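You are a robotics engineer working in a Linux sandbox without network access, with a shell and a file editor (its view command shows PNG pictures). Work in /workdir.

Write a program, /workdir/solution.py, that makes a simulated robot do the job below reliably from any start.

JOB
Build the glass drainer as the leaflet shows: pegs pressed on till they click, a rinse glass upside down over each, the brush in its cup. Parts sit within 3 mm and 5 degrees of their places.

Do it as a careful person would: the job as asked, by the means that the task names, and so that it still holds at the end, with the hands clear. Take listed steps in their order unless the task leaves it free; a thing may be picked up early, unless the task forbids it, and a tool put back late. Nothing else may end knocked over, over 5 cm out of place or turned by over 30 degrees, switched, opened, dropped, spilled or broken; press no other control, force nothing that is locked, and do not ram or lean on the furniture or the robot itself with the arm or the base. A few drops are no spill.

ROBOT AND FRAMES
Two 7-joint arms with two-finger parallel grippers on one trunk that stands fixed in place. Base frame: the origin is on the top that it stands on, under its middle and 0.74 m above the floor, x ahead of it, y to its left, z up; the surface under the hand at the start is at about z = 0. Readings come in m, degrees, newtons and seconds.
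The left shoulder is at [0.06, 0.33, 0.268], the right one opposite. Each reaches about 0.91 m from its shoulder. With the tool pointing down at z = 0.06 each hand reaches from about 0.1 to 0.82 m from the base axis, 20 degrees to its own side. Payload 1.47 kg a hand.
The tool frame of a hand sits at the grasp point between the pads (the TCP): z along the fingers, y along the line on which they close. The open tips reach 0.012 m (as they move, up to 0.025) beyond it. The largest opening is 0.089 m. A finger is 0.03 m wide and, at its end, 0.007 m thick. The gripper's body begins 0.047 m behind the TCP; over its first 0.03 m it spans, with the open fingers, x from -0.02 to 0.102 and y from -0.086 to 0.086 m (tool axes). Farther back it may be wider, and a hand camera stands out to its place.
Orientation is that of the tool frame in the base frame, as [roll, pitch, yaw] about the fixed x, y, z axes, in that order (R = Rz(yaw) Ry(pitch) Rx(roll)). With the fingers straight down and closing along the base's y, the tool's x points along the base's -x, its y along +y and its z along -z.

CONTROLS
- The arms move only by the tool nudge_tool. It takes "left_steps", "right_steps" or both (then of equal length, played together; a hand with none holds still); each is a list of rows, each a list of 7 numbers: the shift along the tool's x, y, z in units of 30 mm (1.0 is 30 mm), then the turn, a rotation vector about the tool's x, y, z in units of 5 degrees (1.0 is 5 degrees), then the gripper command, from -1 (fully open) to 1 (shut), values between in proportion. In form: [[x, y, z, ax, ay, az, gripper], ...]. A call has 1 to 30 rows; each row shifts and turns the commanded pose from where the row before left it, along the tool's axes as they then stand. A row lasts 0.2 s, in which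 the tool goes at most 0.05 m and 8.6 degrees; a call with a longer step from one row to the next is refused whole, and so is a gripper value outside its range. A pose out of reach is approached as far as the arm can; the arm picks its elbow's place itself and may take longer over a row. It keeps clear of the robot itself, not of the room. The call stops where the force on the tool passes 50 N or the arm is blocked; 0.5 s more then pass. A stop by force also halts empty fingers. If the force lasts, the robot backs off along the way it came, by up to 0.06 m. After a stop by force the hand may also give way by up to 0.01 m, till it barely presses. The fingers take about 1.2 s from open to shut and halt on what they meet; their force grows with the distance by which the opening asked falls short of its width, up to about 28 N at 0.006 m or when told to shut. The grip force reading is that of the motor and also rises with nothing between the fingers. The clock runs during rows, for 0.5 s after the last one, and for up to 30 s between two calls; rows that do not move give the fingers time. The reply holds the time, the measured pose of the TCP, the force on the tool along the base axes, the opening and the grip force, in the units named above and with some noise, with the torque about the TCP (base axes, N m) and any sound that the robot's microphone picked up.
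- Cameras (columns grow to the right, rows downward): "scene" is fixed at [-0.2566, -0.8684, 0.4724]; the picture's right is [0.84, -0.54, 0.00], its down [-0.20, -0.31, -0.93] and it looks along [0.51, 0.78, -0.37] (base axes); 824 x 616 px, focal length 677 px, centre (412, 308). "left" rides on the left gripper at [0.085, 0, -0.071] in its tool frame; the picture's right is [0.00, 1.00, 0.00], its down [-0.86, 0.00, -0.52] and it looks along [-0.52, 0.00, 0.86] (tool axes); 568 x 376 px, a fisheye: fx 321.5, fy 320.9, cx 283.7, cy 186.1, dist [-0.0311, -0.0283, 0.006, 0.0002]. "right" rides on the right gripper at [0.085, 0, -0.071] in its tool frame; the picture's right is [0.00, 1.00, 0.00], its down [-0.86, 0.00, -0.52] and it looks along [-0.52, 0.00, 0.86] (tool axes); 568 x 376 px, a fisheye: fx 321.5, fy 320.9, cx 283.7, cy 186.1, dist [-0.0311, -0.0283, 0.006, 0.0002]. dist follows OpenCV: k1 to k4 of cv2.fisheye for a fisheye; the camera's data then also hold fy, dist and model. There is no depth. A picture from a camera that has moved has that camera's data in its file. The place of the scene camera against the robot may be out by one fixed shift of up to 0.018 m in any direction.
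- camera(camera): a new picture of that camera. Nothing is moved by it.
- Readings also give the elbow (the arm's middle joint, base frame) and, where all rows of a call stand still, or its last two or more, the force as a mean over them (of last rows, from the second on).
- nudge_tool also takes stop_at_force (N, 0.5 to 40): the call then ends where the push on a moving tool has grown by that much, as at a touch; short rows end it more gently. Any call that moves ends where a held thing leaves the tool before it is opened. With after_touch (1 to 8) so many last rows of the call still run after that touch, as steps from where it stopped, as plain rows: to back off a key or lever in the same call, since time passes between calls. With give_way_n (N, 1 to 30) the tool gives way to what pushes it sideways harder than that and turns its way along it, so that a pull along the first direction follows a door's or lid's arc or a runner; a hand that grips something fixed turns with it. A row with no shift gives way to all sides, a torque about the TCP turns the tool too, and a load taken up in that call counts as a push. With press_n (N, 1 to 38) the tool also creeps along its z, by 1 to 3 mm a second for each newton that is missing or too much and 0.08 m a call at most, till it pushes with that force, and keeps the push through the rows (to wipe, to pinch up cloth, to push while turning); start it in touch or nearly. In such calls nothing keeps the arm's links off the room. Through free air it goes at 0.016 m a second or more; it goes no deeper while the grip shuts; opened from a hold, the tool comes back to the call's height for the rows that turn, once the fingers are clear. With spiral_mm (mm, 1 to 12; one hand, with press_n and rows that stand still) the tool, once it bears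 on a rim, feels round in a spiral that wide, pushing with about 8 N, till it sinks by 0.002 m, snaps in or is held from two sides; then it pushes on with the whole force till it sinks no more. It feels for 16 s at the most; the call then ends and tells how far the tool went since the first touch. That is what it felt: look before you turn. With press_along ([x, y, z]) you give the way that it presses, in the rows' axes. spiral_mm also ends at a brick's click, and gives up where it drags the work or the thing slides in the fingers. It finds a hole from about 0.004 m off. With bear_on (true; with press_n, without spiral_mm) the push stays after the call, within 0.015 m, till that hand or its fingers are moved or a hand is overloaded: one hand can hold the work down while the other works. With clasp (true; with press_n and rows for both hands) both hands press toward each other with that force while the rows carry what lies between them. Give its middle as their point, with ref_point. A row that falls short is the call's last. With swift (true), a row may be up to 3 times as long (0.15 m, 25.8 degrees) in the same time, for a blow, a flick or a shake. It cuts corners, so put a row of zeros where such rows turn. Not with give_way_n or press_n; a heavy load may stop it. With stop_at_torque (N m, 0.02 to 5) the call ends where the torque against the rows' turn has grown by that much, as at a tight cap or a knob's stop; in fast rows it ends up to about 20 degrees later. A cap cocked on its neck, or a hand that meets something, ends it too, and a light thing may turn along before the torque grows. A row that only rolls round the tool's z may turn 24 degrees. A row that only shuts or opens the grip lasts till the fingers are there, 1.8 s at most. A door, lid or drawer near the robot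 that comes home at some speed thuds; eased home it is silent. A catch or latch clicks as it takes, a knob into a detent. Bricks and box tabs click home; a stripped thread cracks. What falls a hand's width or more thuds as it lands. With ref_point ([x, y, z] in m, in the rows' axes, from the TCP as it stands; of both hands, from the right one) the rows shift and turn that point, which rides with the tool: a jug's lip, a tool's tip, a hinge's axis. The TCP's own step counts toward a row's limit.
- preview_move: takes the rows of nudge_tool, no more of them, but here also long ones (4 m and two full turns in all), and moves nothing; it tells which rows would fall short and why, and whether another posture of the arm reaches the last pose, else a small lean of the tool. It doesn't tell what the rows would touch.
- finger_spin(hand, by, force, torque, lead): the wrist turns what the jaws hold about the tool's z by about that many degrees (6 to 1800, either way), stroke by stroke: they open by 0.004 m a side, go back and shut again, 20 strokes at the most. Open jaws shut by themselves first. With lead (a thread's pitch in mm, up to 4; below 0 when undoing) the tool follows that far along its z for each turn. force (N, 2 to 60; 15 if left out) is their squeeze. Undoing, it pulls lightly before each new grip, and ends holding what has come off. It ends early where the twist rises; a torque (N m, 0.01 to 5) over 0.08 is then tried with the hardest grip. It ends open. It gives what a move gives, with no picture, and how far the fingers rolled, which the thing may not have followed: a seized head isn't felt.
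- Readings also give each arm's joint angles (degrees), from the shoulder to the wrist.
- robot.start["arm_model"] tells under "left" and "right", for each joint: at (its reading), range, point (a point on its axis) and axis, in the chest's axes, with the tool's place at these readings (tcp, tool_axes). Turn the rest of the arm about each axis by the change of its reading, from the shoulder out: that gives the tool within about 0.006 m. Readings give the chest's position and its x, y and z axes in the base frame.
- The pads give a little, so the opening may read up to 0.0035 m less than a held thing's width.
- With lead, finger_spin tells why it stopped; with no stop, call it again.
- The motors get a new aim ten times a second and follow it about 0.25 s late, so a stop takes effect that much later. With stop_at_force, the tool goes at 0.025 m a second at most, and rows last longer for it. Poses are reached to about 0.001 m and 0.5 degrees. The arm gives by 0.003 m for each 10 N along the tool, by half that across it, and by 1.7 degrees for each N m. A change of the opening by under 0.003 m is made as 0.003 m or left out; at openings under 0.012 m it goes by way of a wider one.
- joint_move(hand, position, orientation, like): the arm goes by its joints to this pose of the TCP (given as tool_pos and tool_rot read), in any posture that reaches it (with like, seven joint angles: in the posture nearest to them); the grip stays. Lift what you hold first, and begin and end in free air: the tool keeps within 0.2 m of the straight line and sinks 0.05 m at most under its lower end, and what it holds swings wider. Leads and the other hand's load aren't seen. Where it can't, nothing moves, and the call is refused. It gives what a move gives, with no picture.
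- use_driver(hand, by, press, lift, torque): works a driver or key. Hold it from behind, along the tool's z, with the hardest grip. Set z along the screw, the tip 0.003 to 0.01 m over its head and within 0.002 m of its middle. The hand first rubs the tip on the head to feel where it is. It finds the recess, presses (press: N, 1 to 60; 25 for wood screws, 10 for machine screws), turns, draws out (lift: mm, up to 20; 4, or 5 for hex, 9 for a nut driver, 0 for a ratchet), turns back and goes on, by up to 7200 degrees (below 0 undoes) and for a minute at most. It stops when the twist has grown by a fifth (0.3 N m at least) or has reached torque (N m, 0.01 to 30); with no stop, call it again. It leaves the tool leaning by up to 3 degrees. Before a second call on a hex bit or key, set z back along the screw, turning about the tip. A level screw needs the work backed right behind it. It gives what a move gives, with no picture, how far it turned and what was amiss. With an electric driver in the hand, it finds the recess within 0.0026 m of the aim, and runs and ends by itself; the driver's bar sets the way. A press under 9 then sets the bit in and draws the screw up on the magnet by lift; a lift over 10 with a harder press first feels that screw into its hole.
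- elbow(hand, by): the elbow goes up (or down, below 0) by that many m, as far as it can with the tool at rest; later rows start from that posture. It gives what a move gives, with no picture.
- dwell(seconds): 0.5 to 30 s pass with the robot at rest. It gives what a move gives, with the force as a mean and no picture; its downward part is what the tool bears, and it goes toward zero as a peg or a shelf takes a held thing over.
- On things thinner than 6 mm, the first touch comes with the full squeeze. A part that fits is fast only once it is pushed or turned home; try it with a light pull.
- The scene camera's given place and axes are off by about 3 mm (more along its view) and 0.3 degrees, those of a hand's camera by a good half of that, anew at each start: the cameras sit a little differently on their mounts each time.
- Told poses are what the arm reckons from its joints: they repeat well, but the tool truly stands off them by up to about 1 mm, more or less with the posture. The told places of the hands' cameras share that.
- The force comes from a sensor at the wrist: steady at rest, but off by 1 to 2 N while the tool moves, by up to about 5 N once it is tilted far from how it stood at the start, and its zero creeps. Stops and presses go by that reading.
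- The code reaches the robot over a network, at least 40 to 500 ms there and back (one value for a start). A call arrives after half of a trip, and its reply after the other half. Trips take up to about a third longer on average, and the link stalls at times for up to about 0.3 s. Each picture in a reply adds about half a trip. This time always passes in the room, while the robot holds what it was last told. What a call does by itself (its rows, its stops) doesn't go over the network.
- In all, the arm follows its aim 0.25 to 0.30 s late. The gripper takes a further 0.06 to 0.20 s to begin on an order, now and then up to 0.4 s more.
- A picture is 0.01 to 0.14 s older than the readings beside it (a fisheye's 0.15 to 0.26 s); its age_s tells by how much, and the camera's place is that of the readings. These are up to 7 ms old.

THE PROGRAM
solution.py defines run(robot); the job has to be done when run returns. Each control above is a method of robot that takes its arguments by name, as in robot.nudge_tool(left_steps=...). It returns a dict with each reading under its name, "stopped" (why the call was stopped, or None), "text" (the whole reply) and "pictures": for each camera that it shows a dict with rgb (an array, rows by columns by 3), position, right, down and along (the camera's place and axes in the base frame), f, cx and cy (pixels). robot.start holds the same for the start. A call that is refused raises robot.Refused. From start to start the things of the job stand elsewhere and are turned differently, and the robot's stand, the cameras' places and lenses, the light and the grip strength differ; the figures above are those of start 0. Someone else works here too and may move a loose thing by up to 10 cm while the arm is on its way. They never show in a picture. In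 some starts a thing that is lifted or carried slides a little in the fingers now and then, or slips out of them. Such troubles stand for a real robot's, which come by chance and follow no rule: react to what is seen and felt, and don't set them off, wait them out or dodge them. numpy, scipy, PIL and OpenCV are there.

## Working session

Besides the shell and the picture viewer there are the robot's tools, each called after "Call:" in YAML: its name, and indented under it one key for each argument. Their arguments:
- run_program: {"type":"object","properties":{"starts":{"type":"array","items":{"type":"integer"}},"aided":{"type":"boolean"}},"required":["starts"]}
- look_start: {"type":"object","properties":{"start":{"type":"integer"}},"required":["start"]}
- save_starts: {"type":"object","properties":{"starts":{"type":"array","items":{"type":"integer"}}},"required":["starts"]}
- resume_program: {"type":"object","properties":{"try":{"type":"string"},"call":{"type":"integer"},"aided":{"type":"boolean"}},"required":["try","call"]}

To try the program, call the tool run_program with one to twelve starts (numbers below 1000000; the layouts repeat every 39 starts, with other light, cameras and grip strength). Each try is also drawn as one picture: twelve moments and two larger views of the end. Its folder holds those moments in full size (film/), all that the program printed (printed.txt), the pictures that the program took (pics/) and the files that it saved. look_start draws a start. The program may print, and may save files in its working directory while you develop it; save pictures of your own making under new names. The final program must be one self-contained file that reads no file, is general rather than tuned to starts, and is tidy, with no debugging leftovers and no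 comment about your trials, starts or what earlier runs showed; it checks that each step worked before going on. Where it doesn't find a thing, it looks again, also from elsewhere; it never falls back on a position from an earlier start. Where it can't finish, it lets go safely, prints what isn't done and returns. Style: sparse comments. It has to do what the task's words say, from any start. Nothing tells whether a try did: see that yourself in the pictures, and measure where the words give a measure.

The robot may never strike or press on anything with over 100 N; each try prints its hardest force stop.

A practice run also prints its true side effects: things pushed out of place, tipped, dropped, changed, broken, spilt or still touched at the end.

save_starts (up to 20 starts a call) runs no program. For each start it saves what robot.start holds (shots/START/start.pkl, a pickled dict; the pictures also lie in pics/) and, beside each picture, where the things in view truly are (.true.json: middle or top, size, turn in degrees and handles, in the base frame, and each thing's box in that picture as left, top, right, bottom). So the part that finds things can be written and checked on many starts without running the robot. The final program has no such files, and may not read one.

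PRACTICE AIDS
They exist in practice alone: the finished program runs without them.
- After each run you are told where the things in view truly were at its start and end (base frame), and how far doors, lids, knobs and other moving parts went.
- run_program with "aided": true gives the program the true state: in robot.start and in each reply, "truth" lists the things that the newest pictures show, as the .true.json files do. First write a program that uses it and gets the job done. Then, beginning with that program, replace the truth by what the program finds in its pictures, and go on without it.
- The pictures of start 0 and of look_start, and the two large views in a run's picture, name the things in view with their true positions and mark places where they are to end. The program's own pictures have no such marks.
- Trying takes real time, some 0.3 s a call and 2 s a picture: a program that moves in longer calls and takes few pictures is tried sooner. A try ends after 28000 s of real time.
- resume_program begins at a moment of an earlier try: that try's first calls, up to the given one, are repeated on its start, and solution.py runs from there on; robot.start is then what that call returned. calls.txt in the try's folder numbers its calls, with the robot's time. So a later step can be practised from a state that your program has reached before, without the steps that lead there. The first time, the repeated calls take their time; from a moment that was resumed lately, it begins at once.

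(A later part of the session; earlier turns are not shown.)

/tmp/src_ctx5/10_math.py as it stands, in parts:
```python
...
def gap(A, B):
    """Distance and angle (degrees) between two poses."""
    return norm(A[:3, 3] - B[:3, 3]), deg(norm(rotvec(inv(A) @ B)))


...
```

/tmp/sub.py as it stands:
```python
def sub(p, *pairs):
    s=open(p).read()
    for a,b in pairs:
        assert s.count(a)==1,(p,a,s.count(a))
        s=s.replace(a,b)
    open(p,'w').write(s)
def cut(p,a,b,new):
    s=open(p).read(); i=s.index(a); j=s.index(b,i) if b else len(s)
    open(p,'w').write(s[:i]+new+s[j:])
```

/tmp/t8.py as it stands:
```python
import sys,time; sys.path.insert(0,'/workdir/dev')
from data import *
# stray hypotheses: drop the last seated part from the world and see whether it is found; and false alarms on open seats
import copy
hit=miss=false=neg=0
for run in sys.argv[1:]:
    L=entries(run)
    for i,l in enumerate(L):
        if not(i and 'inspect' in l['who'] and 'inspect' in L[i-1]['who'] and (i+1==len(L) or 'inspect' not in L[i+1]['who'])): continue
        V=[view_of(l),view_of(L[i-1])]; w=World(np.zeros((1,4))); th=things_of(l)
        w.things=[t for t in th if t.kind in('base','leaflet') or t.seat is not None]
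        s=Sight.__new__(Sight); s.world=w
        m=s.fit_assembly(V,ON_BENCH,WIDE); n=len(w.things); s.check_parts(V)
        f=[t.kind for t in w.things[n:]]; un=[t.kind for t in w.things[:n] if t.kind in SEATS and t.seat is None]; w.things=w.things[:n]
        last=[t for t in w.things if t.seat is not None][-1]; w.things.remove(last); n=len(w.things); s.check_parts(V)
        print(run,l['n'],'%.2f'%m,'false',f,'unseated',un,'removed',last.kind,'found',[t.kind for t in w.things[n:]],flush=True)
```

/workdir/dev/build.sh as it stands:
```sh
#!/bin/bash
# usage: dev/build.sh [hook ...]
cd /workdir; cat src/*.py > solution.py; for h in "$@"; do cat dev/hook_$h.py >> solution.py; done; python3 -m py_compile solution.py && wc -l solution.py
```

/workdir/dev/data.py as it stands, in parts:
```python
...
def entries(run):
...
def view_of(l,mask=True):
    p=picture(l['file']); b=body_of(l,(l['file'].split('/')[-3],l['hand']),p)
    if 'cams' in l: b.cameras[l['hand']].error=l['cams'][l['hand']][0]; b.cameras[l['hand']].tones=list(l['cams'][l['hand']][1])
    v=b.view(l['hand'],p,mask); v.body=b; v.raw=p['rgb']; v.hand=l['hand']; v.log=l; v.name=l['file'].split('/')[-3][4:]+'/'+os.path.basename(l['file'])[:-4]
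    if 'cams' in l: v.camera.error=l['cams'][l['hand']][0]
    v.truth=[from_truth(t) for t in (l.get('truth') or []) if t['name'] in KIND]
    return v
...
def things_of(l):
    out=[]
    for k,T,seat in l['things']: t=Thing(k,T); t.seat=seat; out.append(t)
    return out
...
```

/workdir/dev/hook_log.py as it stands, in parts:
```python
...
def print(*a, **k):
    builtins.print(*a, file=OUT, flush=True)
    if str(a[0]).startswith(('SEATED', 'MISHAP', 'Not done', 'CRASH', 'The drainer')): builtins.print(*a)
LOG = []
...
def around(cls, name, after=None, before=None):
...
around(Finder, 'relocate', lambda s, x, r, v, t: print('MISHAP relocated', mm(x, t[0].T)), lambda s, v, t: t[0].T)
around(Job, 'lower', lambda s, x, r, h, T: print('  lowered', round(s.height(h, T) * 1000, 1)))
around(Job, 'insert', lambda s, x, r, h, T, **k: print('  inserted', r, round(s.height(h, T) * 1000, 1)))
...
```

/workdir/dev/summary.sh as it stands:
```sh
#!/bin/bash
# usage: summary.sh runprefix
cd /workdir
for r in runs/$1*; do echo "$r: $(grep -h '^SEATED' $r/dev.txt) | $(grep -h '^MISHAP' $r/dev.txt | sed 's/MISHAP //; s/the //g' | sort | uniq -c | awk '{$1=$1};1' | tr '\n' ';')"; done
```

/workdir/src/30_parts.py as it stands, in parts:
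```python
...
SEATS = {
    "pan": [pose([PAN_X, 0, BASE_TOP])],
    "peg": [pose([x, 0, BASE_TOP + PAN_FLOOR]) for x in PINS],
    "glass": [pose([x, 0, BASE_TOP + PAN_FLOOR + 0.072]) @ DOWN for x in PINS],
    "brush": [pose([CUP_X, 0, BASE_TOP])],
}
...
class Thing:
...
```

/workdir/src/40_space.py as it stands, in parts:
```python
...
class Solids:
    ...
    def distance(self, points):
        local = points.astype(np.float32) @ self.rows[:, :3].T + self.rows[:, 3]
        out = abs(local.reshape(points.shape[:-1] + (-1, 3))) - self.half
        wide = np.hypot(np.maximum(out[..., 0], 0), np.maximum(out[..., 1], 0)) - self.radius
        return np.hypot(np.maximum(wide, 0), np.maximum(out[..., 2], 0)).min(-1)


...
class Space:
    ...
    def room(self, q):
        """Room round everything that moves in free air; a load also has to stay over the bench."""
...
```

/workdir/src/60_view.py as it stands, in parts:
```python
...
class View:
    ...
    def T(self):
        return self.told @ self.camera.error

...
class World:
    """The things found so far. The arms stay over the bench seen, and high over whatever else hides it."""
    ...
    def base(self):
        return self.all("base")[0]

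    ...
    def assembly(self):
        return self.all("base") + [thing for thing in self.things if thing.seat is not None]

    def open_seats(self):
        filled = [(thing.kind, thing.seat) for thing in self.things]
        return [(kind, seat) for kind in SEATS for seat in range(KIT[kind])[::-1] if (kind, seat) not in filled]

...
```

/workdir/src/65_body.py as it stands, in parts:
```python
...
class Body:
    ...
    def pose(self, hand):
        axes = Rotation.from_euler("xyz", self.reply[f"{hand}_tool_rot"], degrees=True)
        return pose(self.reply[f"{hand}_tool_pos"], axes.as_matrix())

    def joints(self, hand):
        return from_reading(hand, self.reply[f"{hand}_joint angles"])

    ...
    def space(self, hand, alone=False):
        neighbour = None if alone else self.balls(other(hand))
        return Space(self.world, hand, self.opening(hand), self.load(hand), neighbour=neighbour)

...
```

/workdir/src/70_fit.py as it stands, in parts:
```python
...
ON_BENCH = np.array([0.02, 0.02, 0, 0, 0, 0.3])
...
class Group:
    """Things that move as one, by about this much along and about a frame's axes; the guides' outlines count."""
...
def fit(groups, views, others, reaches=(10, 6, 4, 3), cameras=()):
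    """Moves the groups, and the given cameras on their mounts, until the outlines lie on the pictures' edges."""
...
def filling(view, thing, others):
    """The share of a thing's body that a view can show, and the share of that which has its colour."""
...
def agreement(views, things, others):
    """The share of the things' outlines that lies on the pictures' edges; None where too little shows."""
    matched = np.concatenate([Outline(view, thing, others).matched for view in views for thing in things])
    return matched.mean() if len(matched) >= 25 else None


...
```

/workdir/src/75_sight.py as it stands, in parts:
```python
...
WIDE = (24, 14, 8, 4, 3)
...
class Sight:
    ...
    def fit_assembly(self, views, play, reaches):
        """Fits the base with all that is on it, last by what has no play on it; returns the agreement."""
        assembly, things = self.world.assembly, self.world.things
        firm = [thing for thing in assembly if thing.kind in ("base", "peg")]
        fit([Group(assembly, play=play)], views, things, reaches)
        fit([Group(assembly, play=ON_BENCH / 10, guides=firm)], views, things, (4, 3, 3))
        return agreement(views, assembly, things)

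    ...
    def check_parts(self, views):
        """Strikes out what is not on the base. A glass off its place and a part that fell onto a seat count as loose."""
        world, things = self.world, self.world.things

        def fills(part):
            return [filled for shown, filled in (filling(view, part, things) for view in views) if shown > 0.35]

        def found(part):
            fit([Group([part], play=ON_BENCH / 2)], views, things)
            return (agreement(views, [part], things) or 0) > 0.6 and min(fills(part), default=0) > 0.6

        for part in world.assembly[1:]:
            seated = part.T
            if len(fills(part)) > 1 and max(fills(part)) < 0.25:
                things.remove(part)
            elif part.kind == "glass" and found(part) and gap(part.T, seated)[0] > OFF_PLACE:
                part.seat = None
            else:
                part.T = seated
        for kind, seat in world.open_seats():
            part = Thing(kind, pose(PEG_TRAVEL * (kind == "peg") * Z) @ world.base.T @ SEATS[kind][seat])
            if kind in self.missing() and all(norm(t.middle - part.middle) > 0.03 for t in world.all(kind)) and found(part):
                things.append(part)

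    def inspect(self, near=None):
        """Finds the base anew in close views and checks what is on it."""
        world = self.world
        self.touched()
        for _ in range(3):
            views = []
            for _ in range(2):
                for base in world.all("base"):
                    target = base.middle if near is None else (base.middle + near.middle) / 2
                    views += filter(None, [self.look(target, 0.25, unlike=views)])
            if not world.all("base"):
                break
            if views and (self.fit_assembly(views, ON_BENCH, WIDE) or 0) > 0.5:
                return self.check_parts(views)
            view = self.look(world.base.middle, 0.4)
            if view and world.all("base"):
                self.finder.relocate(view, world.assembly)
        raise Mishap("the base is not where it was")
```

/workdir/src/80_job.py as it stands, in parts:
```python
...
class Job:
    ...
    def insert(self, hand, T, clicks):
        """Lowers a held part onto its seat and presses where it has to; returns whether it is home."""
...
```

```bash
cd /workdir; cat > /tmp/t9.py <<'E'
import sys,time; sys.path.insert(0,'/workdir/dev')
from data import *
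for run in sys.argv[1:]:
    L=entries(run)
    for i,l in enumerate(L):
        if not(i and 'inspect' in l['who'] and 'inspect' in L[i-1]['who'] and (i+1==len(L) or 'inspect' not in L[i+1]['who'])): continue
        th=things_of(l)
        if sum(t.seat is not None for t in th)<4: continue
        V=[view_of(l),view_of(L[i-1])]; w=World(np.zeros((1,4)))
        w.things=[t for t in th if t.kind in('base','leaflet') or t.seat is not None]
        s=Sight.__new__(Sight); s.world=w
        m=s.fit_assembly(V,ON_BENCH,WIDE); out=[]
        for seat in range(3):
            real=[t for t in w.things if t.kind=='glass' and t.seat==seat]; things=[t for t in w.things if t not in real]
            part=Thing('glass',w.base.T@SEATS['glass'][seat]); fit([Group([part], play=ON_BENCH / 2)], V, things)
            out.append('%s a%.2f f%s off%.1f'%('REAL' if real else 'none',agreement(V,[part],things) or 0,np.round([filling(v,part,things) for v in V],2).tolist(),1000*gap(part.T,w.base.T@SEATS['glass'][seat])[0]))
        print(run[4:],l['n'],*out,sep=' | ',flush=True)
E
python3 /tmp/t9.py 019_start10 019_start3  > /tmp/a.txt & python3 /tmp/t9.py 019_start4 019_start16; wait; cat /tmp/a.txt
```

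```text
start4 | 362 | none a0.14 f[[0.47, 0.0], [0.56, 0.19]] off2.0 | none a0.10 f[[0.56, 0.06], [0.47, 0.14]] off3.0 | none a0.20 f[[0.53, 0.07], [0.19, 0.21]] off12.8
start4 | 410 | none a0.16 f[[0.56, 0.03], [0.38, 0.0]] off3.9 | none a0.09 f[[0.56, 0.05], [0.56, 0.08]] off2.9 | REAL a0.81 f[[0.56, 0.98], [0.56, 1.0]] off2.3
start4 | 459 | none a0.06 f[[0.5, 0.03], [0.5, 0.03]] off4.9 | REAL a0.79 f[[0.56, 0.89], [0.56, 1.0]] off1.2 | REAL a0.83 f[[0.56, 1.0], [0.56, 0.96]] off1.2
start4 | 507 | REAL a0.85 f[[0.56, 1.0], [0.56, 0.99]] off1.4 | REAL a0.77 f[[0.56, 1.0], [0.56, 0.97]] off1.4 | REAL a0.88 f[[0.25, 1.0], [0.19, 1.0]] off2.4
start4 | 536 | REAL a0.87 f[[0.53, 0.96], [0.34, 1.0]] off1.6 | REAL a0.84 f[[0.53, 0.99], [0.47, 0.99]] off0.9 | REAL a0.84 f[[0.56, 0.95], [0.53, 0.99]] off1.7
start16 | 346 | none a0.16 f[[0.47, 0.04], [0.56, 0.1]] off1.7 | none a0.08 f[[0.53, 0.1], [0.5, 0.17]] off1.3 | none a0.23 f[[0.53, 0.04], [0.19, 0.03]] off13.3
start16 | 403 | none a0.19 f[[0.09, 0.0], [0.56, 0.06]] off6.0 | none a0.22 f[[0.56, 0.11], [0.56, 0.06]] off10.8 | REAL a0.85 f[[0.56, 0.97], [0.56, 1.0]] off1.7
start16 | 465 | none a0.13 f[[0.47, 0.06], [0.56, 0.12]] off1.3 | REAL a0.79 f[[0.56, 0.89], [0.56, 0.98]] off0.8 | REAL a0.86 f[[0.56, 0.77], [0.56, 0.99]] off1.7
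start16 | 513 | REAL a0.88 f[[0.53, 0.94], [0.56, 0.97]] off0.5 | REAL a0.81 f[[0.56, 0.94], [0.56, 1.0]] off1.6 | REAL a0.87 f[[0.47, 0.99], [0.47, 1.0]] off1.4
start16 | 547 | REAL a0.94 f[[0.41, 0.99], [0.44, 0.99]] off1.1 | REAL a0.91 f[[0.56, 0.96], [0.56, 0.99]] off1.3 | REAL a0.88 f[[0.56, 0.96], [0.56, 1.0]] off1.6
start10 | 279 | none a0.16 f[[0.5, 0.09], [0.56, 0.1]] off2.6 | none a0.10 f[[0.53, 0.13], [0.5, 0.17]] off3.0 | none a0.17 f[[0.5, 0.2], [0.16, 0.04]] off16.2
start10 | 374 | none a0.19 f[[0.53, 0.05], [0.56, 0.09]] off6.2 | none a0.09 f[[0.56, 0.04], [0.56, 0.11]] off10.4 | REAL a0.81 f[[0.56, 1.0], [0.56, 1.0]] off1.0
start10 | 422 | none a0.05 f[[0.47, 0.05], [0.53, 0.01]] off0.8 | REAL a0.82 f[[0.56, 0.88], [0.56, 0.98]] off2.9 | REAL a0.83 f[[0.56, 0.75], [0.56, 0.92]] off1.6
start10 | 544 | REAL a0.82 f[[0.53, 0.98], [0.56, 0.97]] off0.4 | REAL a0.86 f[[0.56, 0.99], [0.53, 0.99]] off3.1 | REAL a0.84 f[[0.47, 1.0], [0.47, 1.0]] off2.1
start10 | 579 | REAL a0.89 f[[0.56, 0.81], [0.53, 1.0]] off2.9 | REAL a0.87 f[[0.56, 0.79], [0.56, 1.0]] off2.8 | REAL a0.86 f[[0.53, 1.0], [0.56, 0.83]] off0.8
start10 | 606 | none a0.85 f[[0.56, 0.98], [0.56, 0.94]] off1.6 | REAL a0.85 f[[0.56, 0.93], [0.56, 0.94]] off1.3 | REAL a0.90 f[[0.56, 0.94], [0.5, 1.0]] off0.2
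start10 | 634 | REAL a0.82 f[[0.53, 0.97], [0.56, 0.98]] off0.6 | REAL a0.84 f[[0.56, 0.98], [0.56, 1.0]] off2.4 | REAL a0.87 f[[0.47, 1.0], [0.47, 1.0]] off1.8
start3 | 296 | none a0.18 f[[0.56, 0.12], [0.56, 0.04]] off1.7 | none a0.11 f[[0.56, 0.18], [0.56, 0.06]] off1.9 | none a0.14 f[[0.53, 0.15], [0.34, 0.0]] off2.2
start3 | 346 | none a0.15 f[[0.56, 0.05], [0.25, 0.06]] off3.5 | none a0.10 f[[0.53, 0.02], [0.56, 0.08]] off3.6 | REAL a0.78 f[[0.56, 0.69], [0.56, 0.99]] off0.7
start3 | 400 | none a0.11 f[[0.47, 0.13], [0.56, 0.14]] off1.9 | REAL a0.85 f[[0.56, 0.87], [0.56, 1.0]] off2.1 | REAL a0.90 f[[0.56, 0.79], [0.53, 1.0]] off0.6
start3 | 465 | REAL a0.83 f[[0.56, 0.98], [0.56, 0.96]] off1.3 | REAL a0.80 f[[0.56, 0.7], [0.56, 1.0]] off2.1 | REAL a0.90 f[[0.56, 0.99], [0.47, 0.98]] off0.2
start3 | 495 | REAL a0.92 f[[0.53, 0.98], [0.0, 0.0]] off1.8 | REAL a0.85 f[[0.5, 0.97], [0.56, 0.89]] off2.1 | REAL a0.87 f[[0.56, 0.93], [0.56, 0.99]] off0.3
```

```bash
cd /workdir; python3 - <<'E'
import sys; sys.path.insert(0,'/tmp')
from sub import *
s=open('src/75_sight.py').read()
a=s.index("        for part in world.assembly[1:]:"); b=s.index("        for kind, seat in world.open_seats():"); c=s.index("\n    def inspect")
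s=s[:a]+s[b:c]+s[a:b]+s[c:]
open('src/75_sight.py','w').write(s)
sub('dev/hook_log.py',
("    if str(a[0]).startswith(('SEATED', 'MISHAP', 'Not done', 'CRASH', 'The drainer')): builtins.print(*a)",
 "    if str(a[0]).startswith(('SEATED', 'Not done', 'CRASH', 'The drainer')): builtins.print(*a)"),
("around(Job, 'lower'","around(Body, 'ease_out', lambda s, x, r, h: gap(x[0], s.pose(h))[0] > .003 and print(f'  #{s.robot.n} eased', h, ((s.pose(h) - x[0])[:3, 3] * 1000).round(), '%.3f -> %.3f' % (x[1], s.space(h).room(s.joints(h)[None])[0])), lambda s, h: (s.pose(h), s.space(h).room(s.joints(h)[None])[0]))\naround(Job, 'lower'"))
E
sed -n '/def check_parts/,/def inspect/p' src/75_sight.py; python3 /tmp/t8.py 019_start3 | tail -5; (timeout 550 python3 dev/offline.py 0 6 12 13 > /tmp/o1.txt &) ; timeout 500 python3 dev/offline.py 14 15 17 18 19; cat /tmp/o1.txt
```

```text
    def check_parts(self, views):
        """Strikes out what is not on the base. A glass off its place and a part that fell onto a seat count as loose."""
        world, things = self.world, self.world.things

        def fills(part):
            return [filled for shown, filled in (filling(view, part, things) for view in views) if shown > 0.35]

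        def found(part):
            fit([Group([part], play=ON_BENCH / 2)], views, things)
            return (agreement(views, [part], things) or 0) > 0.6 and min(fills(part), default=0) > 0.6

        for kind, seat in world.open_seats():
            part = Thing(kind, pose(PEG_TRAVEL * (kind == "peg") * Z) @ world.base.T @ SEATS[kind][seat])
            if kind in self.missing() and all(norm(t.middle - part.middle) > 0.03 for t in world.all(kind)) and found(part):
                things.append(part)
        for part in world.assembly[1:]:
            seated = part.T
            if len(fills(part)) > 1 and max(fills(part)) < 0.25:
                things.remove(part)
            elif part.kind == "glass" and found(part) and gap(part.T, seated)[0] > OFF_PLACE:
                part.seat = None
            else:
                part.T = seated

    def inspect(self, near=None):
019_start3 296 0.76 false [] unseated [] removed peg found []
019_start3 346 0.84 false [] unseated [] removed glass found ['glass']
019_start3 400 0.83 false [] unseated [] removed glass found ['glass']
019_start3 465 0.83 false [] unseated [] removed glass found ['glass']
019_start3 495 0.84 false [] unseated [] removed brush found ['brush']Traceback (most recent call last):
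  File "/workdir/dev/offline.py", line 31, in <module>
    best=pl.choose(kind,seat)
  File "<string>", line 872, in choose
  File "<string>", line 861, in any_way
  File "<string>", line 861, in <genexpr>
  File "<string>", line 842, in way
  File "<string>", line 815, in takings
  File "<string>", line 732, in picks
  File "<string>", line 583, in reaches
  File "<string>", line 511, in crowding
  File "<string>", line 472, in distance
ValueError: cannot reshape array of size 0 into shape (0,36,newaxis,3)
Traceback (most recent call last):
  File "/workdir/dev/offline.py", line 31, in <module>
    best=pl.choose(kind,seat)
  File "<string>", line 872, in choose
  File "<string>", line 861, in any_way
  File "<string>", line 861, in <genexpr>
  File "<string>", line 842, in way
  File "<string>", line 815, in takings
  File "<string>", line 732, in picks
  File "<string>", line 583, in reaches
  File "<string>", line 511, in crowding
  File "<string>", line 472, in distance
ValueError: cannot reshape array of size 0 into shape (0,36,newaxis,3)
```

```bash
cd /workdir; python3 - <<'E'
import sys; sys.path.insert(0,'/tmp')
from sub import *
sub('src/40_space.py',("points.shape[:-1] + (-1, 3)","points.shape[:-1] + self.half.shape"))
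E
(timeout 550 python3 dev/offline.py 0 6 12 13 8 22 > /tmp/o1.txt 2>&1 &) ; timeout 540 python3 dev/offline.py 14 15 17 18 19 23; cat /tmp/o1.txt
```

```text
14 67s pa:l0(0.4) pe:l24>67(2.8) pe:l0(0.9) pe:l24>67(2.8) pe:l0(0.9) pe:l24>67(2.9) pe:l0(1.0) gl:l0H0(0.0) gl:l0H0(0.0) gl:r0H0(1.0) br:l0(1.4)
15 69s pa:l0(0.8) pe:l24>67(2.3) pe:r0(0.9) pe:l14>69(2.9) pe:r0(0.9) pe:l14>69(3.3) pe:l0(1.0) gl:r0H0(0.0) gl:l0H0(0.3) gl:r29H0(2.3) br:l0(0.0)
17 75s pa:l0(0.9) pe:l24>67(2.5) pe:l0(0.9) pe:l24>67(2.6) pe:l0(0.9) pe:r35>49(3.9) pe:l0(1.0) gl:l0H0(0.0) gl:r14H0(1.0) gl:r29H0(2.6) br:r0(0.0)
18 96s pa:l0(0.1) pe:l24>67(2.8) pe:l0(0.9) pe:l14>69(3.6) pe:l0(0.9) pe:r0>0(3.3) pe:r14>69(3.1) pe:l0(1.0) gl:l0H0(0.0) gl:r14H0(0.8) gl:r14H0(1.9) br:l0(0.0)
19 106s pa:l0(0.9) pe:r14>69(4.2) pe:r0(1.1) pe:r14>69(4.4) pe:r0(1.1) pe:r15>15(4.2) pe:l24>67(2.9) pe:l0(1.2) gl:r0H0(0.7) gl:l14H0(0.8) gl:r14H0(1.3) br:l0(1.3)
23 64s pa:l0(0.2) pe:l24>67(2.7) pe:l0(0.9) pe:l24>67(4.0) pe:l0(1.2) pe:r14>69(4.8) pe:l0(0.9) gl:l0H0(0.0) gl:r0H0(0.0) gl:r0H0(0.0) br:r0(0.0)
0 199s pa:r0(2.7) pe:r24>67(2.3) pe:l0(0.9) pe:l15>15(3.3) pe:r14>69(2.9) pe:l0(0.9) pe:l20>20(6.4) pe:r14>69(2.9) pe:l0(0.9) gl:r0H0(0.0) gl:r0H0(0.2) gl:r29H0(1.9) br:r14(1.8)
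6 120s pa:l14(2.3) pe:r24>67(2.4) pe:r0(0.9) pe:l24>67(2.6) pe:r0(0.9) pe:l0>0(2.6) pe:l24>67(2.4) pe:l0(1.0) gl:l14H0(0.8) gl:r14H0(0.8) gl:r0H14(1.5) br:r0(0.0)
12 74s pa:l14(2.8) pe:l24>67(2.9) pe:l0(0.9) pe:l35>67(2.9) pe:l0(0.9) pe:l24>67(3.3) pe:l0(1.0) gl:l0H0(0.0) gl:r0H0(0.0) gl:r14H0(1.5) br:r29(3.1)
```

```bash
cd /workdir; pkill -f offline.py; cat /tmp/o1.txt | tail -3; dev/build.sh log
```

```text
6 120s pa:l14(2.3) pe:r24>67(2.4) pe:r0(0.9) pe:l24>67(2.6) pe:r0(0.9) pe:l0>0(2.6) pe:l24>67(2.4) pe:l0(1.0) gl:l14H0(0.8) gl:r14H0(0.8) gl:r0H14(1.5) br:r0(0.0)
12 74s pa:l14(2.8) pe:l24>67(2.9) pe:l0(0.9) pe:l35>67(2.9) pe:l0(0.9) pe:l24>67(3.3) pe:l0(1.0) gl:l0H0(0.0) gl:r0H0(0.0) gl:r14H0(1.5) br:r29(3.1)
13 97s pa:l0(0.3) pe:l24>67(2.7) pe:l0(1.0) pe:l24>67(3.3) pe:l0(1.0) pe:r0>0(3.8) pe:l35>67(2.3) pe:l0(0.9) gl:l0H0(0.0) gl:l0H0(0.0) gl:r0H0(0.1) br:l0(0.0)
2133 solution.py
```

Call:
run_program:
  starts: [5,7,6,8,12,13,14,15,17,18,19,22]
  aided: true

```text
start 5: the program ran to its end; ended at 1245 s after 722 calls; force stops 0; side effects: dr glass1 is still touched; picture: runs/022_start5/film.png
truly, at the start (base frame, m): drip pan middle [0.516, 0.571, 0.009], turned 46.0 degrees; rinse glass middle [0.39, -0.147, 0.036], turned 79.0 degrees; rinse glass middle [0.127, 0.127, 0.036], turned 88.0 degrees; rinse glass middle [0.221, 0.056, 0.036], turned -14.0 degrees; glass brush middle [0.316, -0.06, 0.06], turned -108.0 degrees; drying peg middle [0.659, 0.491, 0.014], turned 42.0 degrees; drying peg middle [0.309, 0.224, 0.014], turned -104.0 degrees; drying peg middle [0.594, 0.341, 0.014], turned -167.0 degrees; glass drainer leaflet middle [0.635, 0.078, 0.133], turned -135.0 degrees; drainer base middle [0.396, 0.17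, 0.024], turned -135.0 degrees
truly, at the end (base frame, m): drip pan middle [0.412, 0.185, 0.031], turned 45.0 degrees; rinse glass middle [0.362, 0.136, 0.062], turned -151.0 degrees; rinse glass middle [0.061, 0.073, 0.04], turned 92.0 degrees; rinse glass middle [0.412, 0.184, 0.062], turned -33.0 degrees; glass brush middle [0.316, -0.06, 0.06], turned -108.0 degrees; drying peg middle [0.362, 0.136, 0.054], turned -123.0 degrees; drying peg middle [0.461, 0.235, 0.054], turned -117.0 degrees; drying peg middle [0.412, 0.185, 0.054], turned -164.0 degrees; drainer base middle [0.396, 0.17, 0.024], turned -135.0 degrees
Not done: glass 3, brush 1 (no glass was found that can be brought to the base)
SEATED 6 calls 721 pictures 143 wall 2403 cpu 320

start 7: the program ran to its end; ended at 1274 s after 705 calls; force stops 0; side effects: none; picture: runs/022_start7/film.png
truly, at the start (base frame, m): drip pan middle [0.315, 0.507, 0.009], turned 157.0 degrees; rinse glass middle [0.033, -0.204, 0.036], turned 111.0 degrees; rinse glass middle [0.082, -0.092, 0.036], turned 178.0 degrees; glass brush middle [0.119, 0.158, 0.06], turned -170.0 degrees; drying peg middle [0.366, 0.149, 0.014], turned -122.0 degrees; drying peg middle [0.531, 0.379, 0.014], turned 20.0 degrees; drying peg middle [0.15, 0.248, 0.014], turned 77.0 degrees; glass drainer leaflet middle [0.481, 0.064, 0.133], turned -134.0 degrees; drainer base middle [0.255, 0.17, 0.024], turned -135.0 degrees
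truly, at the end (base frame, m): drip pan middle [0.27, 0.185, 0.031], turned 45.0 degrees; rinse glass middle [0.27, 0.185, 0.062], turned -108.0 degrees; rinse glass middle [0.32, 0.235, 0.062], turned 9.0 degrees; rinse glass middle [0.221, 0.136, 0.062], turned -133.0 degrees; glass brush middle [0.175, 0.091, 0.082], turned -165.0 degrees; drying peg middle [0.27, 0.185, 0.054], turned -31.0 degrees; drying peg middle [0.22, 0.136, 0.054], turned -45.0 degrees; drying peg middle [0.319, 0.235, 0.054], turned -29.0 degrees; drainer base middle [0.254, 0.17, 0.024], turned -135.0 degrees; glass drainer leaflet middle [0.481, 0.064, 0.133], turned -134.0 degrees
The drainer is built.
SEATED 8 calls 696 pictures 92 wall 2243 cpu 331

start 6: the program ran to its end; ended at 939 s after 518 calls; force stops 0; side effects: none; picture: runs/022_start6/film.png
truly, at the start (base frame, m): drip pan middle [0.03, -0.136, 0.009], turned -132.0 degrees; rinse glass middle [0.754, -0.363, 0.036], turned 27.0 degrees; rinse glass middle [0.628, -0.386, 0.036], turned 7.0 degrees; rinse glass middle [0.324, -0.399, 0.036], turned -81.0 degrees; glass brush middle [0.725, -0.444, 0.06], turned 26.0 degrees; drying peg middle [0.288, 0.076, 0.014], turned 73.0 degrees; drying peg middle [0.219, -0.051, 0.014], turned 178.0 degrees; drying peg middle [0.218, -0.202, 0.014], turned 152.0 degrees; glass drainer leaflet middle [0.595, -0.097, 0.133], turned -47.0 degrees; drainer base middle [0.396, -0.241, 0.024], turned -45.0 degrees
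truly, at the end (base frame, m): drip pan middle [0.38, -0.224, 0.031], turned 135.0 degrees; rinse glass middle [0.331, -0.175, 0.062], turned -55.0 degrees; rinse glass middle [0.38, -0.225, 0.062], turned 42.0 degrees; rinse glass middle [0.43, -0.274, 0.062], turned 67.0 degrees; glass brush middle [0.475, -0.319, 0.082], turned 122.0 degrees; drying peg middle [0.43, -0.274, 0.054], turned -15.0 degrees; drying peg middle [0.331, -0.175, 0.054], turned 103.0 degrees; drying peg middle [0.38, -0.225, 0.054], turned -49.0 degrees; drainer base middle [0.396, -0.24, 0.024], turned -45.0 degrees; glass drainer leaflet middle [0.595, -0.097, 0.133], turned -47.0 degrees
The drainer is built.
SEATED 8 calls 517 pictures 79 wall 1761 cpu 255

start 8: the program ran to its end; ended at 741 s after 438 calls; force stops 0; side effects: none; picture: runs/022_start8/film.png
truly, at the start (base frame, m): drip pan middle [0.531, 0.265, 0.009], turned 125.0 degrees; rinse glass middle [0.205, 0.25, 0.036], turned 66.0 degrees; rinse glass middle [0.061, 0.152, 0.036], turned -10.0 degrees; rinse glass middle [0.108, -0.141, 0.036], turned 123.0 degrees; glass brush middle [0.119, 0.08, 0.06], turned -156.0 degrees; drying peg middle [0.57, 0.408, 0.014], turned 135.0 degrees; drying peg middle [0.335, 0.296, 0.014], turned 60.0 degrees; drying peg middle [0.678, 0.465, 0.014], turned -116.0 degrees; drainer base middle [0.361, 0.134, 0.024], turned -135.0 degrees; glass drainer leaflet middle [0.607, 0.007, 0.133], turned -133.0 degrees
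truly, at the end (base frame, m): drip pan middle [0.377, 0.15, 0.031], turned 45.0 degrees; rinse glass middle [0.377, 0.15, 0.062], turned -97.0 degrees; rinse glass middle [0.425, 0.199, 0.062], turned 86.0 degrees; rinse glass middle [0.328, 0.101, 0.062], turned 165.0 degrees; glass brush middle [0.282, 0.055, 0.082], turned -150.0 degrees; drying peg middle [0.327, 0.1, 0.054], turned 90.0 degrees; drying peg middle [0.426, 0.199, 0.054], turned -106.0 degrees; drying peg middle [0.376, 0.15, 0.054], turned 99.0 degrees; drainer base middle [0.361, 0.134, 0.024], turned -135.0 degrees; glass drainer leaflet middle [0.607, 0.007, 0.133], turned -133.0 degrees
The drainer is built.
SEATED 8 calls 438 pictures 69 wall 1462 cpu 159

start 12: the program ran to its end; ended at 925 s after 501 calls; force stops 0; side effects: none; picture: runs/022_start12/film.png
truly, at the start (base frame, m): drip pan middle [0.347, 0.527, 0.009], turned -31.0 degrees; rinse glass middle [0.322, 0.301, 0.036], turned 122.0 degrees; rinse glass middle [0.221, 0.404, 0.036], turned 50.0 degrees; rinse glass middle [0.3, 0.011, 0.036], turned 59.0 degrees; glass brush middle [0.125, 0.233, 0.06], turned 126.0 degrees; drying peg middle [0.526, 0.434, 0.014], turned -30.0 degrees; drying peg middle [0.673, 0.38, 0.014], turned 168.0 degrees; drying peg middle [0.24, 0.241, 0.014], turned -114.0 degrees; glass drainer leaflet middle [0.569, 0.004, 0.133], turned -143.0 degrees; drainer base middle [0.396, 0.24, 0.024], turned -135.0 degrees
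truly, at the end (base frame, m): drip pan middle [0.412, 0.255, 0.031], turned 45.0 degrees; rinse glass middle [0.363, 0.206, 0.062], turned 135.0 degrees; rinse glass middle [0.412, 0.255, 0.062], turned 2.0 degrees; rinse glass middle [0.461, 0.305, 0.062], turned -21.0 degrees; glass brush middle [0.317, 0.162, 0.082], turned 82.0 degrees; drying peg middle [0.362, 0.206, 0.054], turned 166.0 degrees; drying peg middle [0.461, 0.305, 0.054], turned -15.0 degrees; drying peg middle [0.412, 0.256, 0.054], turned 165.0 degrees
The drainer is built.
SEATED 8 calls 499 pictures 77 wall 1674 cpu 202

start 13: the program ran to its end; ended at 1259 s after 577 calls; force stops 0; side effects: none; picture: runs/022_start13/film.png
truly, at the start (base frame, m): drip pan middle [0.371, 0.459, 0.009], turned 63.0 degrees; rinse glass middle [0.124, -0.173, 0.036], turned -80.0 degrees; rinse glass middle [0.057, 0.129, 0.036], turned -130.0 degrees; rinse glass middle [0.289, -0.046, 0.036], turned -154.0 degrees; glass brush middle [0.194, -0.035, 0.06], turned -101.0 degrees; drying peg middle [0.417, 0.096, 0.014], turned 97.0 degrees; drying peg middle [0.534, 0.523, 0.014], turned -131.0 degrees; drying peg middle [0.549, 0.356, 0.014], turned 58.0 degrees; glass drainer leaflet middle [0.569, -0.028, 0.133], turned -132.0 degrees; drainer base middle [0.325, 0.17, 0.024], turned -135.0 degrees
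truly, at the end (base frame, m): drip pan middle [0.34, 0.186, 0.031], turned 45.0 degrees; rinse glass middle [0.34, 0.186, 0.062], turned -160.0 degrees; rinse glass middle [0.389, 0.235, 0.062], turned -82.0 degrees; rinse glass middle [0.291, 0.137, 0.062], turned 73.0 degrees; glass brush middle [0.245, 0.091, 0.082], turned -121.0 degrees; drying peg middle [0.39, 0.235, 0.054], turned 17.0 degrees; drying peg middle [0.34, 0.186, 0.054], turned 58.0 degrees; drying peg middle [0.291, 0.136, 0.054], turned -145.0 degrees; drainer base middle [0.325, 0.17, 0.024], turned -135.0 degrees; glass drainer leaflet middle [0.569, -0.028, 0.133], turned -132.0 degrees
The drainer is built.
SEATED 8 calls 577 pictures 87 wall 2108 cpu 273

start 14: the program ran to its end; ended at 857 s after 467 calls; force stops 0; side effects: none; picture: runs/022_start14/film.png
truly, at the start (base frame, m): drip pan middle [0.384, 0.514, 0.009], turned -4.0 degrees; rinse glass middle [0.218, 0.067, 0.036], turned 53.0 degrees; rinse glass middle [0.351, -0.089, 0.036], turned -99.0 degrees; rinse glass middle [0.467, 0.146, 0.036], turned -142.0 degrees; glass brush middle [0.136, 0.018, 0.06], turned 72.0 degrees; drying peg middle [0.517, 0.425, 0.014], turned 91.0 degrees; drying peg middle [0.69, 0.533, 0.014], turned 151.0 degrees; drying peg middle [0.615, 0.44, 0.014], turned -12.0 degrees; glass drainer leaflet middle [0.642, 0.025, 0.133], turned -135.0 degrees; drainer base middle [0.396, 0.241, 0.024], turned -135.0 degrees
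truly, at the end (base frame, m): drip pan middle [0.412, 0.256, 0.031], turned -135.0 degrees; rinse glass middle [0.461, 0.305, 0.062], turned -34.0 degrees; rinse glass middle [0.363, 0.207, 0.062], turned -141.0 degrees; rinse glass middle [0.411, 0.256, 0.062], turned -101.0 degrees; glass brush middle [0.317, 0.161, 0.082], turned 116.0 degrees; drying peg middle [0.362, 0.207, 0.054], turned -136.0 degrees; drying peg middle [0.411, 0.256, 0.054], turned -60.0 degrees; drying peg middle [0.461, 0.306, 0.054], turned -89.0 degrees; drainer base middle [0.396, 0.241, 0.024], turned -135.0 degrees; glass drainer leaflet middle [0.642, 0.025, 0.133], turned -135.0 degrees; kitchen roll middle [0.241, -0.424, 0.115], turned -135.0 degrees
The drainer is built.
SEATED 8 calls 467 pictures 72 wall 1602 cpu 186

start 15: the program ran to its end; ended at 827 s after 440 calls; force stops 0; side effects: none; picture: runs/022_start15/film.png
truly, at the start (base frame, m): drip pan middle [0.426, 0.563, 0.009], turned 142.0 degrees; rinse glass middle [0.203, 0.084, 0.036], turned -160.0 degrees; rinse glass middle [0.337, 0.352, 0.036], turned -133.0 degrees; rinse glass middle [0.082, 0.099, 0.036], turned 28.0 degrees; glass brush middle [0.161, -0.034, 0.06], turned -93.0 degrees; drying peg middle [0.589, 0.294, 0.014], turned 150.0 degrees; drying peg middle [0.737, 0.443, 0.014], turned 113.0 degrees; drying peg middle [0.511, 0.172, 0.014], turned 38.0 degrees; glass drainer leaflet middle [0.664, 0.066, 0.133], turned -138.0 degrees; drainer base middle [0.396, 0.24, 0.024], turned -135.0 degrees
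truly, at the end (base frame, m): drip pan middle [0.412, 0.255, 0.031], turned 45.0 degrees; rinse glass middle [0.362, 0.206, 0.062], turned -72.0 degrees; rinse glass middle [0.411, 0.256, 0.062], turned -80.0 degrees; rinse glass middle [0.46, 0.304, 0.062], turned 162.0 degrees; glass brush middle [0.317, 0.161, 0.082], turned -16.0 degrees; drying peg middle [0.461, 0.305, 0.054], turned -78.0 degrees; drying peg middle [0.362, 0.206, 0.054], turned -58.0 degrees; drying peg middle [0.412, 0.256, 0.054], turned -134.0 degrees; drainer base middle [0.396, 0.24, 0.024], turned -135.0 degrees; kitchen roll middle [0.24, -0.424, 0.115], turned -135.0 degrees; glass drainer leaflet middle [0.664, 0.066, 0.133], turned -138.0 degrees
The drainer is built.
SEATED 8 calls 440 pictures 68 wall 1567 cpu 152

start 17: the program ran to its end; ended at 845 s after 483 calls; force stops 0; side effects: none; picture: runs/022_start17/film.png
truly, at the start (base frame, m): drip pan middle [0.306, 0.422, 0.009], turned 179.0 degrees; rinse glass middle [0.241, 0.028, 0.036], turned -139.0 degrees; rinse glass middle [0.169, 0.299, 0.036], turned -130.0 degrees; rinse glass middle [0.121, 0.088, 0.036], turned 16.0 degrees; glass brush middle [0.46, 0.073, 0.06], turned 22.0 degrees; drying peg middle [0.461, 0.554, 0.014], turned -80.0 degrees; drying peg middle [0.579, 0.224, 0.014], turned 165.0 degrees; drying peg middle [0.607, 0.464, 0.014], turned 107.0 degrees; kitchen roll middle [0.205, -0.46, 0.115], turned -135.0 degrees
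truly, at the end (base frame, m): drip pan middle [0.377, 0.221, 0.031], turned -135.0 degrees; rinse glass middle [0.327, 0.171, 0.062], turned -154.0 degrees; rinse glass middle [0.426, 0.27, 0.062], turned -92.0 degrees; rinse glass middle [0.377, 0.22, 0.062], turned -160.0 degrees; glass brush middle [0.282, 0.126, 0.082], turned 89.0 degrees; drying peg middle [0.376, 0.221, 0.054], turned -104.0 degrees; drying peg middle [0.426, 0.27, 0.054], turned 75.0 degrees; drying peg middle [0.327, 0.171, 0.054], turned -121.0 degrees; drainer base middle [0.361, 0.205, 0.024], turned -135.0 degrees
The drainer is built.
SEATED 8 calls 481 pictures 74 wall 1661 cpu 179

start 18: the program ran to its end; ended at 973 s after 490 calls; force stops 0; side effects: none; picture: runs/022_start18/film.png
truly, at the start (base frame, m): drip pan middle [0.645, 0.507, 0.009], turned 172.0 degrees; rinse glass middle [0.277, 0.366, 0.036], turned 117.0 degrees; rinse glass middle [0.157, 0.047, 0.036], turned -102.0 degrees; rinse glass middle [0.306, -0.071, 0.036], turned 145.0 degrees; glass brush middle [0.278, 0.022, 0.06], turned -169.0 degrees; drying peg middle [0.59, 0.251, 0.014], turned -173.0 degrees; drying peg middle [0.358, 0.478, 0.014], turned -36.0 degrees; drying peg middle [0.466, 0.1, 0.014], turned -23.0 degrees; glass drainer leaflet middle [0.688, 0.089, 0.133], turned -132.0 degrees; drainer base middle [0.396, 0.241, 0.024], turned -135.0 degrees
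truly, at the end (base frame, m): drip pan middle [0.412, 0.257, 0.031], turned -135.0 degrees; rinse glass middle [0.412, 0.256, 0.062], turned 108.0 degrees; rinse glass middle [0.462, 0.305, 0.062], turned 86.0 degrees; rinse glass middle [0.362, 0.207, 0.062], turned -56.0 degrees; glass brush middle [0.316, 0.161, 0.082], turned -144.0 degrees; drying peg middle [0.411, 0.256, 0.054], turned 105.0 degrees; drying peg middle [0.362, 0.207, 0.054], turned 30.0 degrees; drying peg middle [0.461, 0.306, 0.054], turned 30.0 degrees; drainer base middle [0.396, 0.241, 0.024], turned -135.0 degrees; glass drainer leaflet middle [0.688, 0.089, 0.133], turned -132.0 degrees; kitchen roll middle [0.241, -0.424, 0.115], turned -135.0 degrees
The drainer is built.
SEATED 8 calls 490 pictures 77 wall 1797 cpu 212

start 19: the program ran to its end; ended at 1357 s after 692 calls; force stops 0; side effects: none; picture: runs/022_start19/film.png
truly, at the start (base frame, m): drip pan middle [0.416, 0.465, 0.009], turned -46.0 degrees; rinse glass middle [0.132, -0.077, 0.036], turned -162.0 degrees; rinse glass middle [0.149, 0.228, 0.036], turned -20.0 degrees; rinse glass middle [0.016, 0.169, 0.036], turned -140.0 degrees; glass brush middle [0.136, -0.203, 0.06], turned 18.0 degrees; drying peg middle [0.233, 0.34, 0.014], turned 152.0 degrees; drying peg middle [0.384, 0.32, 0.014], turned -101.0 degrees; drying peg middle [0.439, 0.269, 0.014], turned -152.0 degrees; glass drainer leaflet middle [0.518, 0.065, 0.133], turned -131.0 degrees; drainer base middle [0.254, 0.17, 0.024], turned -135.0 degrees
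truly, at the end (base frame, m): drip pan middle [0.271, 0.181, 0.031], turned -136.0 degrees; rinse glass middle [0.27, 0.183, 0.062], turned -94.0 degrees; rinse glass middle [0.321, 0.231, 0.062], turned 76.0 degrees; rinse glass middle [0.221, 0.134, 0.062], turned 154.0 degrees; glass brush middle [0.174, 0.089, 0.082], turned 46.0 degrees; drying peg middle [0.321, 0.231, 0.054], turned -33.0 degrees; drying peg middle [0.271, 0.182, 0.054], turned -76.0 degrees; drying peg middle [0.22, 0.134, 0.054], turned -101.0 degrees; drainer base middle [0.255, 0.167, 0.024], turned -136.0 degrees; glass drainer leaflet middle [0.518, 0.065, 0.133], turned -131.0 degrees
The drainer is built.
SEATED 8 calls 689 pictures 96 wall 2485 cpu 311

start 22: the program ran to its end; ended at 1116 s after 648 calls; force stops 0; side effects: none; picture: runs/022_start22/film.png
truly, at the start (base frame, m): drip pan middle [0.286, 0.079, 0.009], turned -156.0 degrees; rinse glass middle [0.142, -0.231, 0.036], turned 109.0 degrees; rinse glass middle [0.341, -0.528, 0.036], turned 31.0 degrees; rinse glass middle [0.194, -0.371, 0.036], turned 87.0 degrees; glass brush middle [0.208, -0.441, 0.06], turned 144.0 degrees; drying peg middle [0.444, -0.264, 0.014], turned -60.0 degrees; drying peg middle [0.14, -0.133, 0.014], turned -128.0 degrees; drying peg middle [0.421, -0.063, 0.014], turned 102.0 degrees; drainer base middle [0.31, -0.25, 0.024], turned -90.0 degrees; glass drainer leaflet middle [0.619, -0.338, 0.133], turned -89.0 degrees
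truly, at the end (base frame, m): drip pan middle [0.31, -0.228, 0.031], turned 90.0 degrees; rinse glass middle [0.31, -0.227, 0.062], turned 150.0 degrees; rinse glass middle [0.31, -0.297, 0.062], turned 129.0 degrees; rinse glass middle [0.31, -0.158, 0.062], turned 39.0 degrees; glass brush middle [0.31, -0.362, 0.082], turned 124.0 degrees; drying peg middle [0.31, -0.228, 0.054], turned 123.0 degrees; drying peg middle [0.31, -0.158, 0.054], turned -15.0 degrees; drying peg middle [0.31, -0.298, 0.054], turned 102.0 degrees; drainer base middle [0.31, -0.25, 0.024], turned -90.0 degrees; glass drainer leaflet middle [0.619, -0.338, 0.133], turned -89.0 degrees
The drainer is built.
SEATED 8 calls 646 pictures 91 wall 1989 cpu 261
```

```bash
cd /workdir; dev/summary.sh 022; grep -h 'POSTURE OFF' runs/022*/dev.txt | cut -c1-200; grep -c REFUSED runs/022*/dev.txt; grep -h eased runs/022*/dev.txt | head -50; for r in runs/022*; do grep inspect $r/dev.txt | tail -1; done
```

```text
runs/022_start12: SEATED 8 calls 499 pictures 77 wall 1674 cpu 202 | 1 glass slipped from left hand;
runs/022_start13: SEATED 8 calls 577 pictures 87 wall 2108 cpu 273 | 1 glass slipped from right hand;2 peg slipped from left hand;1 right arm did not get where it was sent;
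runs/022_start14: SEATED 8 calls 467 pictures 72 wall 1602 cpu 186 | 1 left arm finds no free way;
runs/022_start15: SEATED 8 calls 440 pictures 68 wall 1567 cpu 152 | 
runs/022_start17: SEATED 8 calls 481 pictures 74 wall 1661 cpu 179 | 
runs/022_start18: SEATED 8 calls 490 pictures 77 wall 1797 cpu 212 | 
runs/022_start19: SEATED 8 calls 689 pictures 96 wall 2485 cpu 311 | 1 left arm did not get where it was sent;1 pan did not go home;3 right arm finds no free way;1 right arm stopped short;
runs/022_start22: SEATED 8 calls 646 pictures 91 wall 1989 cpu 261 | 3 glass is not where it was;2 left arm finds no free way;1 pan is not where it was;2 right arm did not get where it was sent;
runs/022_start5: SEATED 6 calls 721 pictures 143 wall 2403 cpu 320 | 2 glass is not where it was;1 glass slipped from right hand;11 no glass was found that can be brought to base;1 pan slipped from left hand;1 right arm finds no free way;
runs/022_start6: SEATED 8 calls 517 pictures 79 wall 1761 cpu 255 | 1 left arm finds no free way;1 peg is not where it was;1 peg slipped from left hand;1 peg slipped from right hand;
runs/022_start7: SEATED 8 calls 696 pictures 92 wall 2243 cpu 331 | 1 left arm did not get where it was sent;1 left arm finds no free way;1 no peg was found that can be brought to base;3 right arm did not get where it was sent;2 right arm finds no free way;2 right arm stopped short;
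runs/022_start8: SEATED 8 calls 438 pictures 69 wall 1462 cpu 159 | 
#138 POSTURE OFF 0.045 [[-18.0, -14.0, -3.0, 52.0, -2.0, 66.0, -50.0], [-10.0, -6.0, -3.0, 60.0, -1.0, 65.0, -36.0]]
#215 POSTURE OFF 0.066 [[36.0, 35.0, -19.0, 97.0, -29.0, 90.0, 126.0], [44.0, 23.0, -23.0, 82.0, -21.0, 64.0, 121.0]]
#385 POSTURE OFF 0.14 [[138.0, -52.0, 26.0, 15.0, -72.0, 125.0, 0.0], [174.0, -45.0, -1.0, 17.0, -76.0, 150.0, 9.0]]
#344 POSTURE OFF 0.003 [[-25.0, 2.0, 1.0, 51.0, -0.0, 49.0, -6.0], [-9.0, 2.0, -16.0, 51.0, 1.0, 49.0, -6.0]]
#355 POSTURE OFF 0.002 [[9.0, 1.0, -25.0, 48.0, -63.0, 64.0, 47.0], [-7.0, 1.0, -9.0, 48.0, -63.0, 64.0, 48.0]]
#204 POSTURE OFF 0.001 [[-33.0, 1.0, 33.0, 53.0, -12.0, 40.0, -141.0], [-14.0, 1.0, 14.0, 53.0, -12.0, 40.0, -141.0]]
#261 POSTURE OFF 0.0 [[72.0, 0.0, -2.0, 49.0, 0.0, 48.0, -102.0], [56.0, 0.0, 15.0, 49.0, -0.0, 49.0, -102.0]]
#192 POSTURE OFF 0.003 [[-13.0, 2.0, 4.0, 54.0, 40.0, 58.0, 26.0], [7.0, 2.0, -16.0, 54.0, 41.0, 58.0, 26.0]]
#331 POSTURE OFF 0.001 [[-1.0, 0.0, -19.0, 44.0, -65.0, 82.0, 65.0], [-16.0, 1.0, -4.0, 44.0, -65.0, 82.0, 66.0]]
#205 POSTURE OFF 0.002 [[96.0, 1.0, -27.0, 54.0, -41.0, 94.0, 74.0], [79.0, 1.0, -10.0, 54.0, -42.0, 95.0, 75.0]]
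#298 POSTURE OFF 0.002 [[-4.0, -1.0, -5.0, 78.0, 2.0, 94.0, 50.0], [-21.0, -1.0, 12.0, 78.0, 2.0, 94.0, 50.0]]
#432 POSTURE OFF 0.111 [[37.0, 27.0, -36.0, 95.0, 138.0, 129.0, -84.0], [-22.0, 30.0, 45.0, 98.0, 102.0, 107.0, -95.0]]
#69 POSTURE OFF 0.094 [[-4.0, -15.0, -17.0, 41.0, -5.0, 55.0, -63.0], [14.0, 2.0, -4.0, 60.0, -2.0, 57.0, -33.0]]
#173 POSTURE OFF 0.0 [[60.0, 0.0, -60.0, 52.0, 6.0, 37.0, 162.0], [32.0, 0.0, -33.0, 52.0, 6.0, 38.0, 162.0]]
#383 POSTURE OFF 0.017 [[75.0, -6.0, 6.0, 52.0, -42.0, 62.0, -60.0], [74.0, -2.0, 8.0, 64.0, 0.0, 66.0, -38.0]]
#149 POSTURE OFF 0.04 [[40.0, -5.0, -2.0, 59.0, -1.0, 64.0, 81.0], [56.0, 2.0, -2.0, 67.0, -2.0, 65.0, 96.0]]
#495 POSTURE OFF 0.027 [[21.0, 11.0, 4.0, 22.0, -72.0, 127.0, 118.0], [-4.0, 13.0, 29.0, 23.0, -73.0, 132.0, 120.0]]
#593 POSTURE OFF 0.002 [[-37.0, -1.0, -18.0, 68.0, -26.0, 82.0, 113.0], [-20.0, -1.0, -34.0, 68.0, -27.0, 82.0, 113.0]]
runs/022_start12/dev.txt:2
runs/022_start13/dev.txt:0
runs/022_start14/dev.txt:0
runs/022_start15/dev.txt:0
runs/022_start17/dev.txt:2
runs/022_start18/dev.txt:0
runs/022_start19/dev.txt:3
runs/022_start22/dev.txt:2
runs/022_start5/dev.txt:1
runs/022_start6/dev.txt:1
runs/022_start7/dev.txt:9
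runs/022_start8/dev.txt:0
  #443 eased left [ 0. 21. 22.] 0.016 -> 0.034
  #104 eased left [ 0. -0. 30.] 0.009 -> 0.039
  #71 eased left [ 8. -9.  9.] 0.017 -> 0.028
  #396 eased left [ 0. 21. 22.] 0.016 -> 0.035
  #497 inspect match 0.78 err[0.2, 0.2, -15.0] 0.2deg g2 [-0.2, 1.3] true [-0.7, 0.7] g1 [1.4, 1.8] true [0.7, 0.7] g0 [1.6, 0.3] true [0.0, 0.0]
  #576 inspect match 0.86 err[-0.5, -0.8, -15.0] 0.1deg g2 [-0.3, -0.8] true [-0.7, -0.7] g1 [-0.1, 0.0] true [0.0, 0.0] g0 [0.2, 0.2] true [0.7, -0.7]
  #466 inspect match 0.85 err[-0.2, 0.6, -15.0] 0.2deg g2 [0.0, 0.5] true [-0.7, 0.7] g1 [1.1, -0.2] true [0.0, 0.0] g0 [1.2, 0.9] true [0.7, 0.7]
  #439 inspect match 0.87 err[-0.4, -0.6, -15.0] 0.1deg g2 [0.0, 0.7] true [0.0, 0.0] g1 [0.2, -0.5] true [0.7, -0.7] g0 [1.9, -0.1] true [1.4, -0.0]
  #479 inspect match 0.80 err[-1.2, 1.2, -15.0] -0.1deg g2 [1.0, 0.3] true [0.0, 0.0] g1 [1.7, 1.1] true [-0.0, 1.4] g0 [1.5, 0.7] true [0.0, 0.0]
  #489 inspect match 0.86 err[-0.8, -0.1, -15.0] 0.1deg g2 [0.3, 0.5] true [0.0, 0.0] g1 [0.0, 1.1] true [-0.7, 0.7] g0 [0.1, 0.8] true [0.0, 1.4]
  #688 inspect match 0.82 err[0.1, -0.3, -15.0] -0.1deg g2 [-0.2, 0.7] true [-0.7, 0.7] g1 [0.6, 0.2] true [0.0, -1.4] g0 [1.9, 0.7] true [0.0, 0.0]
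  #645 inspect match 0.85 err[-0.6, 0.1, -15.0] -0.1deg g2 [-0.3, 0.3] true [-1.0, -0.0] g1 [-0.1, 0.4] true [-1.0, -0.0] g0 [0.5, 0.2] true [0.0, 0.0]
  #676 inspect match 0.85 err[-0.5, -0.0, -15.0] 0.1deg g2 [-0.4, 0.3] true [0.0, 0.0] g1 [0.5, 1.0] true [0.7, 0.7]
  #516 inspect match 0.84 err[-0.1, -0.5, -15.0] -0.0deg g2 [0.3, 0.7] true [0.0, 0.0] g1 [0.3, -0.2] true [0.0, 0.0] g0 [-0.4, 0.5] true [0.0, 0.0]
  #695 inspect match 0.88 err[-0.9, 1.0, -15.0] 0.2deg g2 [-0.6, -0.1] true [-0.7, 0.7] g1 [-0.2, 0.3] true [0.0, 0.0] g0 [-0.8, 1.1] true [-0.7, 0.7]
  #437 inspect match 0.83 err[0.3, 0.1, -15.0] 0.0deg g2 [-0.8, 0.3] true [-1.4, 0.0] g1 [-1.2, 0.5] true [-0.7, 0.7] g0 [0.8, -0.2] true [0.7, -0.7]
```

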